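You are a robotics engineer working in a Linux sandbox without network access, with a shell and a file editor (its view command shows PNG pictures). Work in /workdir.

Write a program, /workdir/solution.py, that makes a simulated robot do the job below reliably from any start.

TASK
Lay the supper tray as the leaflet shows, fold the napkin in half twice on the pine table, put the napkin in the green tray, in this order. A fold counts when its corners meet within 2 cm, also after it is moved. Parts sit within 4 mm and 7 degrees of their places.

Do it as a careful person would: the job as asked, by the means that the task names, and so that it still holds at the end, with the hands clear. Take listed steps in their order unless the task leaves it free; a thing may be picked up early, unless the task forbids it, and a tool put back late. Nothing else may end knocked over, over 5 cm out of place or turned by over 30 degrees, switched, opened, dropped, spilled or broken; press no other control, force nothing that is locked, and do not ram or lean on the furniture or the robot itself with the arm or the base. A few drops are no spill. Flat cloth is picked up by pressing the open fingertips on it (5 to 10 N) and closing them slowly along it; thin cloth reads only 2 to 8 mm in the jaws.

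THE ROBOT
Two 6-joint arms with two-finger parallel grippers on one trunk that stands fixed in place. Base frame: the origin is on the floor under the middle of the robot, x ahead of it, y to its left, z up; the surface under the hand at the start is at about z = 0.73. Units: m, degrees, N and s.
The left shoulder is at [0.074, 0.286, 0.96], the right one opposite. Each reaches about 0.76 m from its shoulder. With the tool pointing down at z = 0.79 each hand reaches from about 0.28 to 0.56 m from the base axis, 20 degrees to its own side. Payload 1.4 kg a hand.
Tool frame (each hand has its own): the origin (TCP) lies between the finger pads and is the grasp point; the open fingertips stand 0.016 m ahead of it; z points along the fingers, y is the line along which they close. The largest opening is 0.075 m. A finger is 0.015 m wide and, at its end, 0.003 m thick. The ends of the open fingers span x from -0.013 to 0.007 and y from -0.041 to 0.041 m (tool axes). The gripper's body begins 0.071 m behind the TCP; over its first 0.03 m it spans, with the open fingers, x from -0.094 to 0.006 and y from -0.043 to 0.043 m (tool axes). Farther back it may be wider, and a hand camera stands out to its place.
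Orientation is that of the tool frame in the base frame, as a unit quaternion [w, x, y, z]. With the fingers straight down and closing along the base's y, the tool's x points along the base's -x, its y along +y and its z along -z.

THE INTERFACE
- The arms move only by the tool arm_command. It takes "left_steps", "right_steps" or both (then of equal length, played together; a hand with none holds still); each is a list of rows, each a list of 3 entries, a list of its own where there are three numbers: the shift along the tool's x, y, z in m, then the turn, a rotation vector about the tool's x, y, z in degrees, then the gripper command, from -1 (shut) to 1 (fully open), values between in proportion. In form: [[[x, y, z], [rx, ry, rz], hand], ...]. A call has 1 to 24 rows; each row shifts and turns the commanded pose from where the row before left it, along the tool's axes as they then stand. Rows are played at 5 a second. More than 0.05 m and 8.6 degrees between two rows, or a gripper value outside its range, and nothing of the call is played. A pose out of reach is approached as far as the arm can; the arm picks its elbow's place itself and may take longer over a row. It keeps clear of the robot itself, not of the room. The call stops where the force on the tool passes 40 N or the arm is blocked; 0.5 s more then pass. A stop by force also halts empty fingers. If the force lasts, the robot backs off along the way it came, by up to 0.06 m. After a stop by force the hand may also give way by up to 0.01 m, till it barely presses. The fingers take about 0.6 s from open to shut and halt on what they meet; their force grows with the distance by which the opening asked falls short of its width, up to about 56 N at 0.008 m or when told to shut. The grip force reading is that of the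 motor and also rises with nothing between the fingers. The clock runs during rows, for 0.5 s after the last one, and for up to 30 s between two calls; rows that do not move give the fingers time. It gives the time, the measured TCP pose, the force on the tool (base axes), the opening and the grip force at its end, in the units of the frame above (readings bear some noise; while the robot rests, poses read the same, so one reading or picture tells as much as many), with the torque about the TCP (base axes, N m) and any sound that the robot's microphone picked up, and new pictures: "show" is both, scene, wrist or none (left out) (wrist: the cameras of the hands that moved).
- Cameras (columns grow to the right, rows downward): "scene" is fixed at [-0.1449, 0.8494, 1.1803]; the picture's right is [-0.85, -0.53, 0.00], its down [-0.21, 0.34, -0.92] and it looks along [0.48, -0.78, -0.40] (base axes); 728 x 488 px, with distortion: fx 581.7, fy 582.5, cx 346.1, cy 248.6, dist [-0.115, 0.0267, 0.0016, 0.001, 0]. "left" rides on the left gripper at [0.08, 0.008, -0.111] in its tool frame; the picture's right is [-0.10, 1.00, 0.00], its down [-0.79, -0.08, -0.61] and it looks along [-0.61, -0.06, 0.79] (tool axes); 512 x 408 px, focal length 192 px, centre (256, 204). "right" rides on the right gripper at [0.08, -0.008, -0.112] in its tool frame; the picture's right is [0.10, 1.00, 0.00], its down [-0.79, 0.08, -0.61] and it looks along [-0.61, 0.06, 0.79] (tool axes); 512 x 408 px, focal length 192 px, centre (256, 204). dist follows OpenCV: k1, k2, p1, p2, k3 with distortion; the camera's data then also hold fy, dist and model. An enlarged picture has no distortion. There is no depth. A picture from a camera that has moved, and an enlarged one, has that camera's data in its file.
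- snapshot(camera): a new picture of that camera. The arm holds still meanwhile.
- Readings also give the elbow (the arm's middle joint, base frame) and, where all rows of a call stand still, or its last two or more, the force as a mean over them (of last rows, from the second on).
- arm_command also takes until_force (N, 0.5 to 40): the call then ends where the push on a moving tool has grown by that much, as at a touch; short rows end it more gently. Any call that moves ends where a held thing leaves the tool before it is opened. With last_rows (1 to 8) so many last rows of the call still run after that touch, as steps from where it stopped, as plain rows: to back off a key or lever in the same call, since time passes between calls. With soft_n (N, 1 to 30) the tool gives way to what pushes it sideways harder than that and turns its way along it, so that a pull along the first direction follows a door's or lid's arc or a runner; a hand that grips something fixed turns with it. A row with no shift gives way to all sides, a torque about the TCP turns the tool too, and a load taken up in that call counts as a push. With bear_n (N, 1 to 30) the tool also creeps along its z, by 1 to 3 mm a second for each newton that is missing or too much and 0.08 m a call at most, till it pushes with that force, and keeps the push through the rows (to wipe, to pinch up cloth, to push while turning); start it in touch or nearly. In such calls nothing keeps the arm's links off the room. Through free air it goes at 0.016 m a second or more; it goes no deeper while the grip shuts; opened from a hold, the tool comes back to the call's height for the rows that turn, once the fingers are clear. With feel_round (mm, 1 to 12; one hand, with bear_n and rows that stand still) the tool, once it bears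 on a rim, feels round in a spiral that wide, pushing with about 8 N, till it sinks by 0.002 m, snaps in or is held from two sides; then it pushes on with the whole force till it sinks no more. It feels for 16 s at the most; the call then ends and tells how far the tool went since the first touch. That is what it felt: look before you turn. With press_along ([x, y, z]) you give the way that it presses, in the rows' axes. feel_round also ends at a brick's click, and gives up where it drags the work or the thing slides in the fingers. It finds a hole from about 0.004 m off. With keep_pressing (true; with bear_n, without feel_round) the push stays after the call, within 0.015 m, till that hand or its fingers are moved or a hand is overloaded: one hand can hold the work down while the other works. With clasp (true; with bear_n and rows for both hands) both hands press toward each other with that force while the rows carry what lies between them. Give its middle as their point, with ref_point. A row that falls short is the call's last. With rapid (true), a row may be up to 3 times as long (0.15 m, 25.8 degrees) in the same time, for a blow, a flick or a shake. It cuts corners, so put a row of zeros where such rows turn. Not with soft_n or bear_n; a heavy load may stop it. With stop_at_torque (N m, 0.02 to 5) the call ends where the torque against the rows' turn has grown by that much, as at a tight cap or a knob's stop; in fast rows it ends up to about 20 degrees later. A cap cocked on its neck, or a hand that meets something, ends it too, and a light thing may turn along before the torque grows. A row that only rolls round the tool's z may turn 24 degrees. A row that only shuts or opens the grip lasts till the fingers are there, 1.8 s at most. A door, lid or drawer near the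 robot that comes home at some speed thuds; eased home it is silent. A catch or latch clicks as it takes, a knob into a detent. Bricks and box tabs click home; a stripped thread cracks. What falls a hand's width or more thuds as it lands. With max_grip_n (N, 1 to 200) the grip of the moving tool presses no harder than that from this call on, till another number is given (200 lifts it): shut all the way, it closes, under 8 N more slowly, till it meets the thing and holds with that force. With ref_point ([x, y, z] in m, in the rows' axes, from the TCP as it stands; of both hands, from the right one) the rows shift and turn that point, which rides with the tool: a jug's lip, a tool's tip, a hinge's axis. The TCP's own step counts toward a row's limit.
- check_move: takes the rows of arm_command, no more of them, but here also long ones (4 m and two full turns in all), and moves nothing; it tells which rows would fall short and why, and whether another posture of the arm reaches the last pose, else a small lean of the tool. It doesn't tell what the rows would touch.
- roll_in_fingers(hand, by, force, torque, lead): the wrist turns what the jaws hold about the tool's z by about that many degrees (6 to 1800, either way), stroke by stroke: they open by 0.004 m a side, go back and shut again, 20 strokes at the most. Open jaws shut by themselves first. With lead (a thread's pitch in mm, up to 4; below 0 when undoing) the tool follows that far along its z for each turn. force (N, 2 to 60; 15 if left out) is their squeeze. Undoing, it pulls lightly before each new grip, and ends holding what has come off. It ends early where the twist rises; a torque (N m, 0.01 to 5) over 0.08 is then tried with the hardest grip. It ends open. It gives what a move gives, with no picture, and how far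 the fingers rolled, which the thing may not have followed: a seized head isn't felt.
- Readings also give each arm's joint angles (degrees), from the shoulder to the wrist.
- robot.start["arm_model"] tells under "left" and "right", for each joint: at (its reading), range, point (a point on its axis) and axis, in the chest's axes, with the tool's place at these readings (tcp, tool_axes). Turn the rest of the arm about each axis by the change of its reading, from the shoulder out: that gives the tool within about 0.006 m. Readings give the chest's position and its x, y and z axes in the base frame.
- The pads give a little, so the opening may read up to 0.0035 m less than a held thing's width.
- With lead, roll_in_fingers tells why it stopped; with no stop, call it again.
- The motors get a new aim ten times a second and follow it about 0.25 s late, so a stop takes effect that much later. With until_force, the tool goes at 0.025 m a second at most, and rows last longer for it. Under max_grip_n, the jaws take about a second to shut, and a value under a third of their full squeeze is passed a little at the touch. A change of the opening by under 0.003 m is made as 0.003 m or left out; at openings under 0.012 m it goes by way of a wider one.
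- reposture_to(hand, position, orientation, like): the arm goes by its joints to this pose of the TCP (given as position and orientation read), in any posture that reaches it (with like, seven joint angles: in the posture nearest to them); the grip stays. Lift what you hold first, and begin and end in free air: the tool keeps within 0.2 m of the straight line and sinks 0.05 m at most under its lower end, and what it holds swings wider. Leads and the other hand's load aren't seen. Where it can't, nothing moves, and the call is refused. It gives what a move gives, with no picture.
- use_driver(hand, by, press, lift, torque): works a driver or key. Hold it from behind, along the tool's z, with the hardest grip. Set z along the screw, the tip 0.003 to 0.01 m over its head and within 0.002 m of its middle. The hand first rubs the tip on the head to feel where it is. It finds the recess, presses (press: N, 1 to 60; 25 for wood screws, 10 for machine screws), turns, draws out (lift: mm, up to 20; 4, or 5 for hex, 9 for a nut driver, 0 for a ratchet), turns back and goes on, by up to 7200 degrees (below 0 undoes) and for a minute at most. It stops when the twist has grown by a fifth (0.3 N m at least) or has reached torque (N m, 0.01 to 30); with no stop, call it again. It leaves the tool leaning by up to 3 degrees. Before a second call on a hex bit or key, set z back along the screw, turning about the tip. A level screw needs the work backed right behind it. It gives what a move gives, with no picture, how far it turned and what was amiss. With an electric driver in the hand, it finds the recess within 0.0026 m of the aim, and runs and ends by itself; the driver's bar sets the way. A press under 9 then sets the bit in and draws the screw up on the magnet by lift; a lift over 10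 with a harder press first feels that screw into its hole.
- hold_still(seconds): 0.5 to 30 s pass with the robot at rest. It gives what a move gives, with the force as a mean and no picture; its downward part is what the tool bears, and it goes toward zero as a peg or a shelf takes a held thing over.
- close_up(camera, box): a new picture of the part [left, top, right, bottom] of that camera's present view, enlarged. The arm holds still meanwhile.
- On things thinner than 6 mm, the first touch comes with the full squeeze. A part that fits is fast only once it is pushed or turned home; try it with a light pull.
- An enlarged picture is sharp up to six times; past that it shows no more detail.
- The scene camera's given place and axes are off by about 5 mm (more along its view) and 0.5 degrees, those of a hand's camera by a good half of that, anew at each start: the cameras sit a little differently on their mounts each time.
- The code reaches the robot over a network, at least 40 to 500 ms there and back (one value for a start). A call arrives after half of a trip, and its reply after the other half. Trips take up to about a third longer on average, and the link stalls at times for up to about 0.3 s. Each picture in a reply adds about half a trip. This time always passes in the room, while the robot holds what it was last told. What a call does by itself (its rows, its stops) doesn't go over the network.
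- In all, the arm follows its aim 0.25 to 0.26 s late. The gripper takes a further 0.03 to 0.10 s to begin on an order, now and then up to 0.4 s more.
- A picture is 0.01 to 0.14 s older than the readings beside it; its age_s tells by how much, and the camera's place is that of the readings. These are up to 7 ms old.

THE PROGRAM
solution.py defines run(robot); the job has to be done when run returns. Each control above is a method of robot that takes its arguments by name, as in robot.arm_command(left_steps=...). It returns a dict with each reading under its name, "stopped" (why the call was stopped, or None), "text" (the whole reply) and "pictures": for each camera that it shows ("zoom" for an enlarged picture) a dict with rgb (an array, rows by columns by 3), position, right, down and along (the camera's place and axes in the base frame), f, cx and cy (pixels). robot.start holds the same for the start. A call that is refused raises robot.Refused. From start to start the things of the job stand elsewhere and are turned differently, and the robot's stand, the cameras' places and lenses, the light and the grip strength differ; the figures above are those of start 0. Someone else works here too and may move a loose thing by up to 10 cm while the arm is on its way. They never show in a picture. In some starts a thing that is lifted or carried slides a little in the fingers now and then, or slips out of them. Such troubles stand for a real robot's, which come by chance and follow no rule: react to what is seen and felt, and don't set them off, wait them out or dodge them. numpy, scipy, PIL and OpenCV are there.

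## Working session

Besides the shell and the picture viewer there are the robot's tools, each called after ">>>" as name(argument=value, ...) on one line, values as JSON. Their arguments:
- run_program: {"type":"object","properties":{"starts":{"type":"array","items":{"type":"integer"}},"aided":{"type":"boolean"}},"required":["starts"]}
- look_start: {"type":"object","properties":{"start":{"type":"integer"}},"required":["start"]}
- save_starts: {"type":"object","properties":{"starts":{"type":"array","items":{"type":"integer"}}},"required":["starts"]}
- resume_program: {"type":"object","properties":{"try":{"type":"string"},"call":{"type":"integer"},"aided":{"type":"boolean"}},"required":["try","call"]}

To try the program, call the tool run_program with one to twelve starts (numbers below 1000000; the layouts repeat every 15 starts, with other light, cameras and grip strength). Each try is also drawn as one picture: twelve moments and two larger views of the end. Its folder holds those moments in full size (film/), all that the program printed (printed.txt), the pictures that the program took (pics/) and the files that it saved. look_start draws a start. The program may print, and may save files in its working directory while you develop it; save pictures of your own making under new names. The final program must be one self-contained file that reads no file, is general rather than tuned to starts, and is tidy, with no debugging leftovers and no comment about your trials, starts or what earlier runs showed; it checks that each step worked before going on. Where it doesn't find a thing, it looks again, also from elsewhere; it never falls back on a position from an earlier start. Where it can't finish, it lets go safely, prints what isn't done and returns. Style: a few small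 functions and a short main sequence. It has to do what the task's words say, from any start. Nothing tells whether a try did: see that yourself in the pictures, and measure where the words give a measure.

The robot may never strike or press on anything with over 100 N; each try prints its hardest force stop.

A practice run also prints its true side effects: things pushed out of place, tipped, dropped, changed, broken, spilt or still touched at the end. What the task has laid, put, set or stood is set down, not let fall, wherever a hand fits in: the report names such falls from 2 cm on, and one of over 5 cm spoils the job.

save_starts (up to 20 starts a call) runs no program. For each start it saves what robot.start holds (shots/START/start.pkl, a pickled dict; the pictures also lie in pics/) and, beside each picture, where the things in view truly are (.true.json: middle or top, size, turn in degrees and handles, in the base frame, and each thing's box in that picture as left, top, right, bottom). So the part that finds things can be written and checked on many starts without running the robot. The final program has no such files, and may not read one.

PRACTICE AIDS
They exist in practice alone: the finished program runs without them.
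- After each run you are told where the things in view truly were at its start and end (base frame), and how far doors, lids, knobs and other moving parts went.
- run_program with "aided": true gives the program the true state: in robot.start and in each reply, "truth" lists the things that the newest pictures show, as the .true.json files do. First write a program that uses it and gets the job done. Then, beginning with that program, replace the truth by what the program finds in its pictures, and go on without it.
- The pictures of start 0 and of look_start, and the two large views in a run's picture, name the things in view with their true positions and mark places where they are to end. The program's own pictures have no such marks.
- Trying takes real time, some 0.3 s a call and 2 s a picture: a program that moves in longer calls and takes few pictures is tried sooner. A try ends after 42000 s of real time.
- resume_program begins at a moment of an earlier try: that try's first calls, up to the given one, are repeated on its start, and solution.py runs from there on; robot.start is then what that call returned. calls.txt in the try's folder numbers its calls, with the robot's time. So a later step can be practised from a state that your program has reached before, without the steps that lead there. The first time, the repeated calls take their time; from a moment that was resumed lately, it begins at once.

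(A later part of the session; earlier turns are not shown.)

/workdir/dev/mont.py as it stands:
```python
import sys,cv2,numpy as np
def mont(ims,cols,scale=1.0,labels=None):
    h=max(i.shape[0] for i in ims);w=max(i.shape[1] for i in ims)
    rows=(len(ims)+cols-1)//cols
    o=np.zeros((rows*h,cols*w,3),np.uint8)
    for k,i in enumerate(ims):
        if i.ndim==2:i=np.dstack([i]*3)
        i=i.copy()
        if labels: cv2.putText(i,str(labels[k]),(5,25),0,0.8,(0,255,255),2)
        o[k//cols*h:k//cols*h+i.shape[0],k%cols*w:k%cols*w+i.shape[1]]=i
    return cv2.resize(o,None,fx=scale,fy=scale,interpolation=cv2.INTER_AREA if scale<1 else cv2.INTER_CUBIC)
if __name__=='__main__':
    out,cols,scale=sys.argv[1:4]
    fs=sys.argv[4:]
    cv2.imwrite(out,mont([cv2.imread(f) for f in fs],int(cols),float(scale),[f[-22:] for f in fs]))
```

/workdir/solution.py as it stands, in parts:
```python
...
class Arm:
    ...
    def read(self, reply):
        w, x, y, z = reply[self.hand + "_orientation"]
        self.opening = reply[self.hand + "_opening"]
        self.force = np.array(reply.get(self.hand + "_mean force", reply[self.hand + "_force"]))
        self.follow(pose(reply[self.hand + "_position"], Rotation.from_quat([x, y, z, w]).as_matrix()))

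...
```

View /workdir/runs/150_start786/film.png

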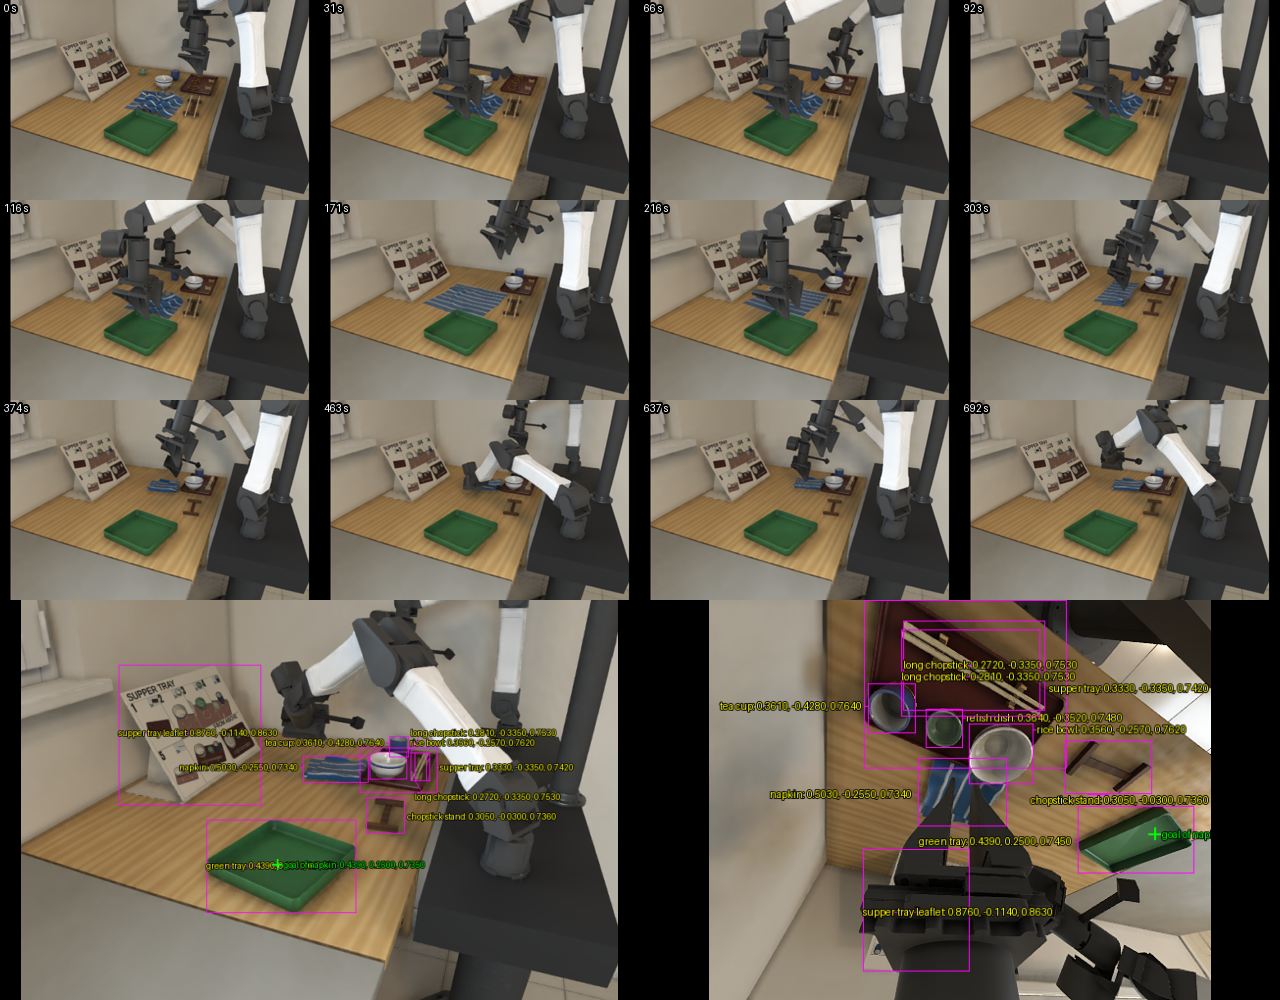

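```bash
cd /workdir/dev && python3 - <<'E'
import cv2
from mont import mont
n='255_right 284_right 286_right 290_right 297_right 304_right 310_right 318_right 319_right 334_left 343_left 350_left 359_right 380_left 404_right'.split()
cv2.imwrite('m1.jpg',mont([cv2.imread('../runs/150_start786/pics/%s.png'%x) for x in n],4,0.95,n))
E
sed -n 225,300p ../runs/150_start786/calls.txt | tr '\n' ';'
```

```text
225 304.1 s arm_command;226 305.0 s arm_command;227 306.9 s arm_command;228 308.6 s arm_command;229 309.6 s arm_command;230 310.4 s arm_command;231 312.3 s arm_command;232 314.0 s arm_command;233 315.3 s arm_command;234 316.2 s arm_command;235 318.1 s arm_command;236 319.8 s arm_command;237 320.7 s arm_command;238 321.8 s arm_command;239 323.7 s arm_command;240 325.4 s arm_command;241 327.5 s arm_command;242 328.8 s arm_command;243 330.7 s arm_command;244 332.8 s arm_command;245 334.3 s arm_command;246 335.1 s arm_command;247 336.8 s arm_command;248 337.0 s snapshot;249 342.7 s arm_command;250 343.5 s arm_command;251 345.6 s arm_command;252 346.9 s arm_command;253 349.6 s arm_command;254 351.5 s arm_command;255 353.0 s arm_command;256 354.7 s arm_command;257 355.5 s arm_command;258 361.1 s arm_command;259 362.5 s arm_command;260 364.4 s arm_command;261 365.9 s arm_command;262 367.6 s arm_command;263 368.5 s arm_command;264 374.0 s arm_command;265 375.4 s arm_command;266 377.3 s arm_command;267 378.9 s arm_command;268 380.6 s arm_command;269 381.4 s arm_command;270 386.9 s arm_command;271 388.4 s arm_command;272 390.3 s arm_command;273 391.6 s arm_command;274 393.1 s arm_command;275 394.0 s arm_command;276 395.9 s arm_command;277 397.6 s arm_command;278 399.3 s arm_command;279 402.6 s arm_command;280 406.7 s arm_command;281 407.9 s arm_command;282 408.8 s arm_command;283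 410.7 s arm_command;284 412.4 s arm_command;285 413.7 s arm_command;286 414.6 s arm_command;287 416.5 s arm_command;288 418.2 s arm_command;289 419.3 s arm_command;290 420.1 s arm_command;291 422.3 s arm_command;292 423.9 s arm_command;293 427.0 s arm_command;294 431.2 s arm_command;295 432.4 s arm_command;296 433.3 s arm_command;297 435.2 s arm_command;298 437.1 s arm_command;299 439.5 s arm_command;300 440.9 s arm_command;
```

View /workdir/dev/m1.jpg

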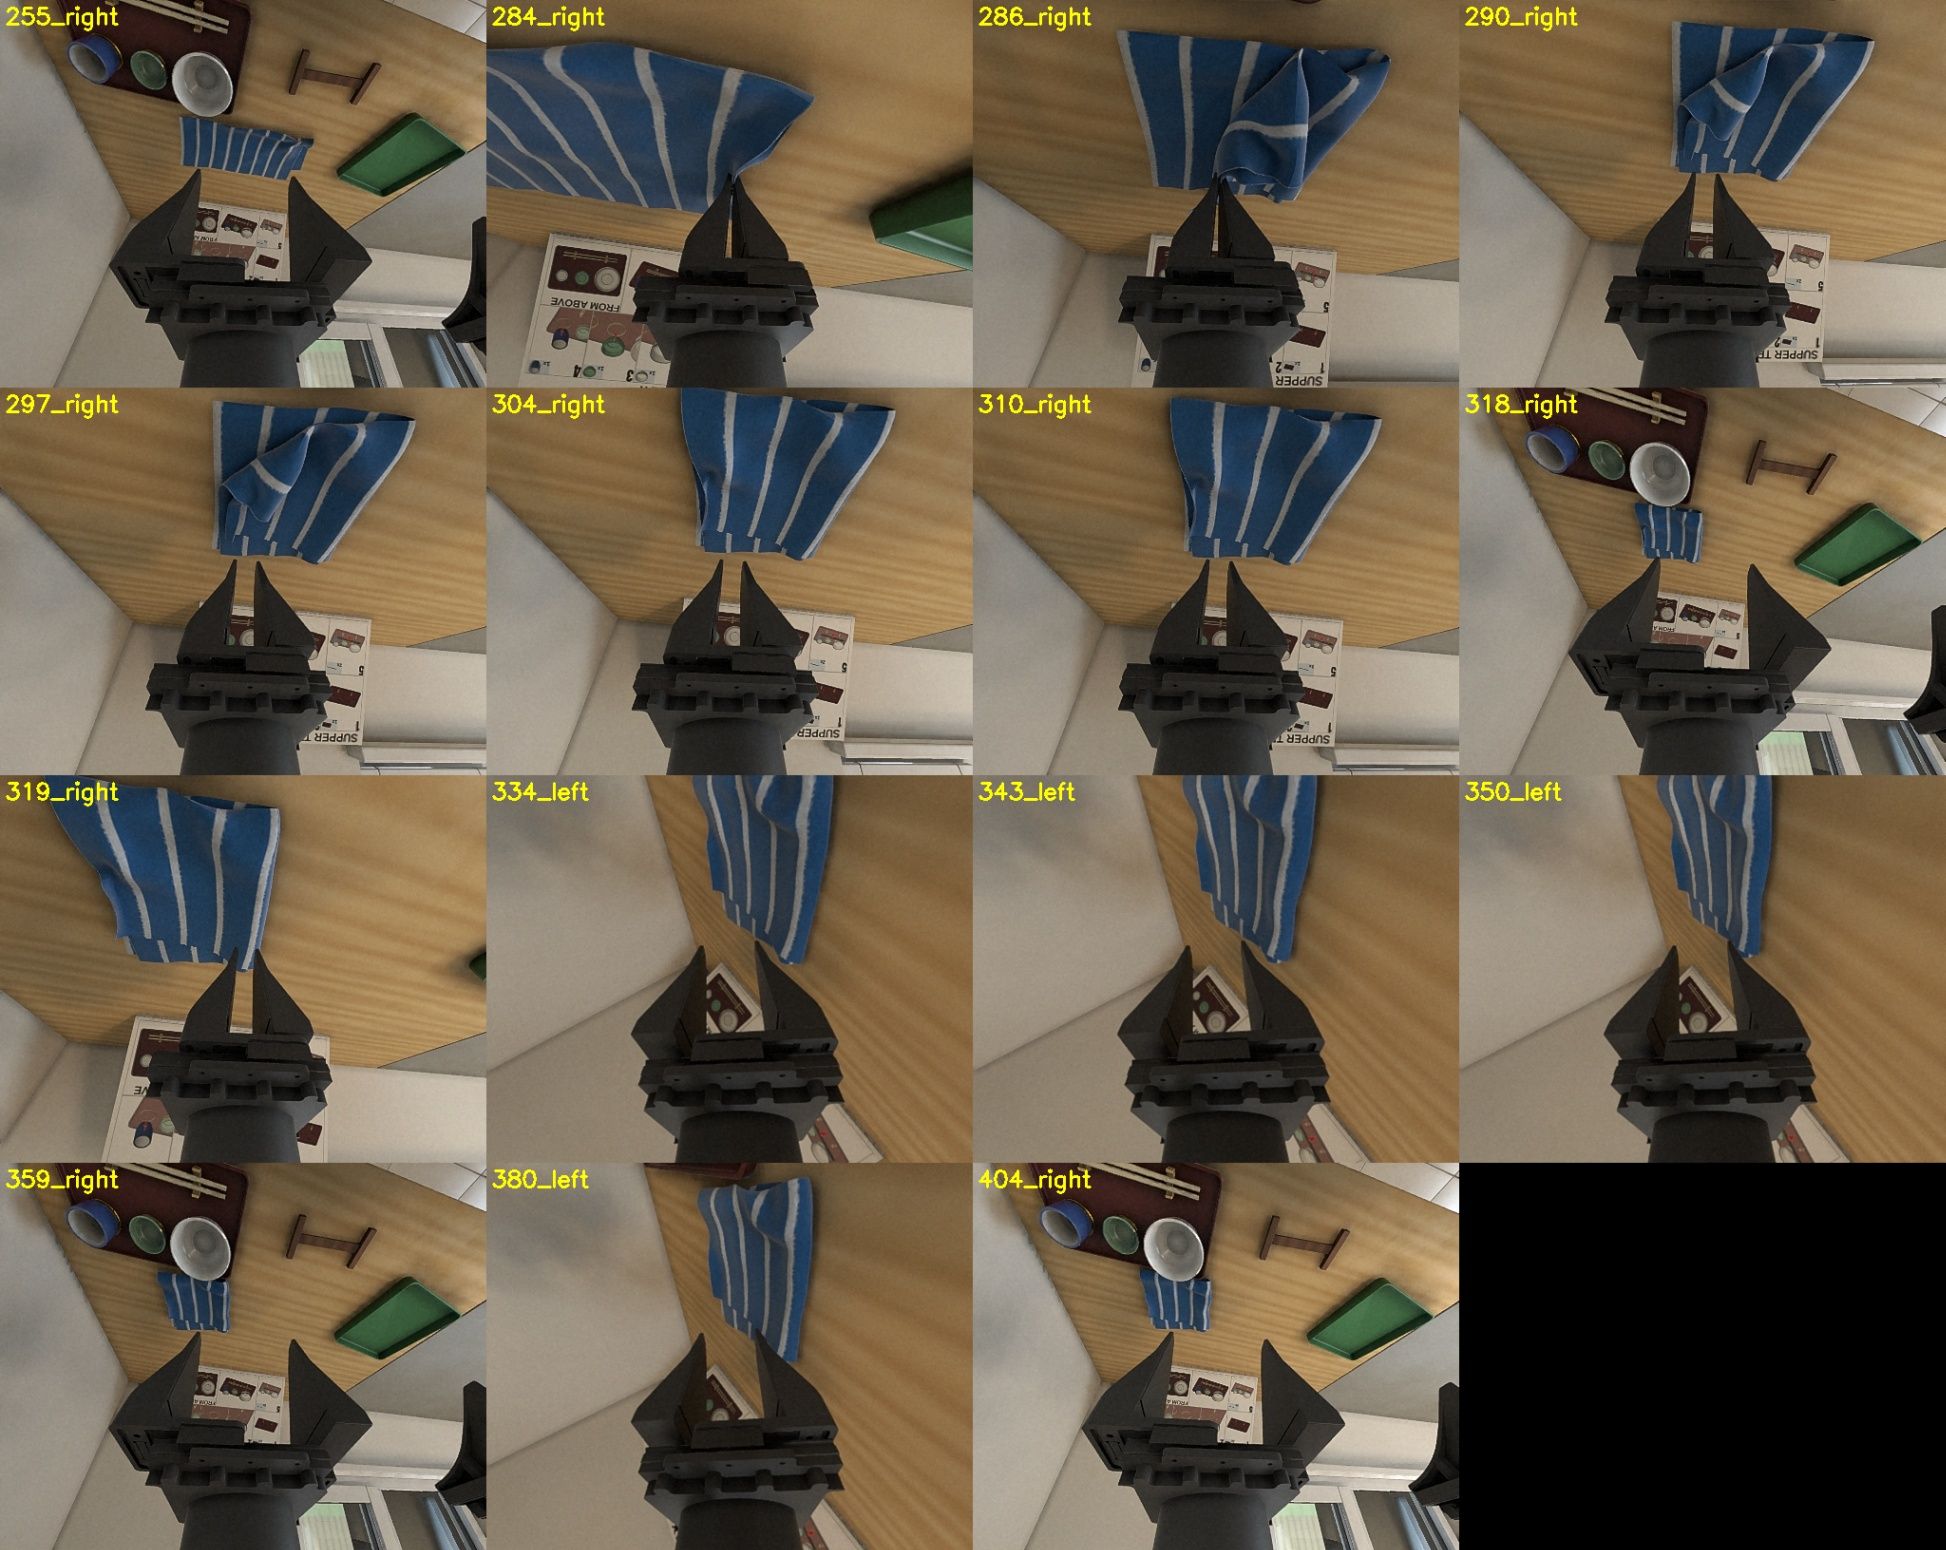

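```bash
cd /workdir && cmp solution.py dev/final_150.py && echo same && wc -l solution.py && python3 -c "import ast;ast.parse(open('solution.py').read());print('parses')" && grep -nE "open\(|TRACE|DEV|truth|imwrite|\.save\(|pickle" solution.py | head; grep -nE "^(import|from) " solution.py; tail -60 solution.py
```

```text
same
1974 solution.py
parses
7:import contextlib
8:import functools
9:import itertools
10:from collections import namedtuple
12:import cv2
13:import numpy as np
14:from scipy import ndimage, signal
15:from scipy.spatial.transform import Rotation
            arm.load, eased = 0.0, advanced(arm.aim, difference(arm.aim, arm.reading) / 2)
            rows[arm] = [(eased, arm.asked)] + [(shifted(arm.reading, height * UP), max(arm.asked, 0.02))
                                                for height in (0.003, 0.006, 0.02, 0.04, 0.06)]
    if rows:
        play(rows)


def attempt(step, arms):
    """Do a step with the napkin, and try again if it fails."""
    for tries_left in reversed(range(4)):
        try:
            return step(arms)
        except Failed as trouble:
            leave_cloth(arms)
            if not tries_left:
                raise
            print(f"Trying again: {trouble}")


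def lay_tray(arms):
    left, right = arms
    move({left: [lookout(0.33, 0.4, 0.93, 0)]})
    search(right, list(VESSELS))
    for name in VESSELS:
        lay(right, name, seen=True)
    travel(right, shifted(right.tool(), HOVER * UP), WIDE)
    expect_napkin(arms, sum(left.estimate.get(name)[:3] for name in TRAYS) / 2 + 0.12 * AHEAD)
    attempt(make_room, arms)
    attempt(spread_napkin, arms)    # it may cover a chopstick
    move({left: [shifted(left.tool(), 0.05 * LEFT), lookout(0.33, 0.4, 0.93, 0)]})
    for name in STICKS:
        lay(right, name)
    for tries in range(6):
        square_sticks(right, seen=tries > 0)
        wrong = misplaced(right, min(0.0034 + 0.0002 * tries, 0.004))
        if not wrong:
            return
        for name in wrong:
            if tries % 3 == 2 or not in_place(right.estimate, name, 0.0034, across=0.5):
                # Close up, a chopstick is seen at a slant, so part of its offset along its length would come again.
                along = offset_of(right.estimate, name)[1, 3]
                lay(right, name, True, np.clip(-0.6 * along, -0.0025, 0.0025) * (name in STICKS and abs(along) < 0.008))
    raise Failed(f"the {wrong[0]} is not in its place")


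def run(robot):
    estimate = Estimate()
    arms = [Arm(robot, hand, estimate) for hand in HANDS]
    undone = ["laying the tray", "the first fold", "the second fold", "putting the napkin in the green tray"]
    try:
        survey(arms)
        lay_tray(arms)
        for step in (fold_across, fold_along, put_away):
            undone.pop(0)
            attempt(step, arms)
    except (Failed, robot.Refused) as trouble:
        print(f"Not done: {', '.join(undone)} ({trouble})")
        for arm in arms:
            with contextlib.suppress(robot.Refused):
                let_go(arm)
```

```bash
cd /workdir && grep -niE "trial|earlier run|start [0-9]|starts|debug|todo|practice" solution.py; grep -n "print(" solution.py; sed -n 1,8p solution.py
```

```text
1449:    starts, shifts, force = {}, {}, 5
1456:        starts[arm], shifts[arm] = tips_at(begin + CLOTH * UP, axes), end - begin + 0.007 * unit(end - begin)
1458:    hover(starts, 0.014)
1459:    press(starts, force)
1461:    stroke({arm: [(shifted(starts[arm], shift * share ** np.array([0.8, 1.5, 1])), arm.asked, force)
1463:    ease_off({arm: shifted(starts[arm], shift) for arm, shift in shifts.items()}, 0.008, 0.025, HOVER)
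1206:            print(f"Trying the {name} again: {trouble}")
1631:        print("Trying the first fold again:", "the napkin is rucked" if rucked else "its middle line was missed")
1931:            print(f"Trying again: {trouble}")
1971:        print(f"Not done: {', '.join(undone)} ({trouble})")
"""Lay the supper tray, fold the napkin twice and put it in the green tray.

The arms' readings are several degrees off, so each picture of a known thing
also refines a model of each arm's errors. All poses are 4 x 4 matrices in the
base frame, and are true poses unless they are called readings.
"""
import contextlib
import functools
```

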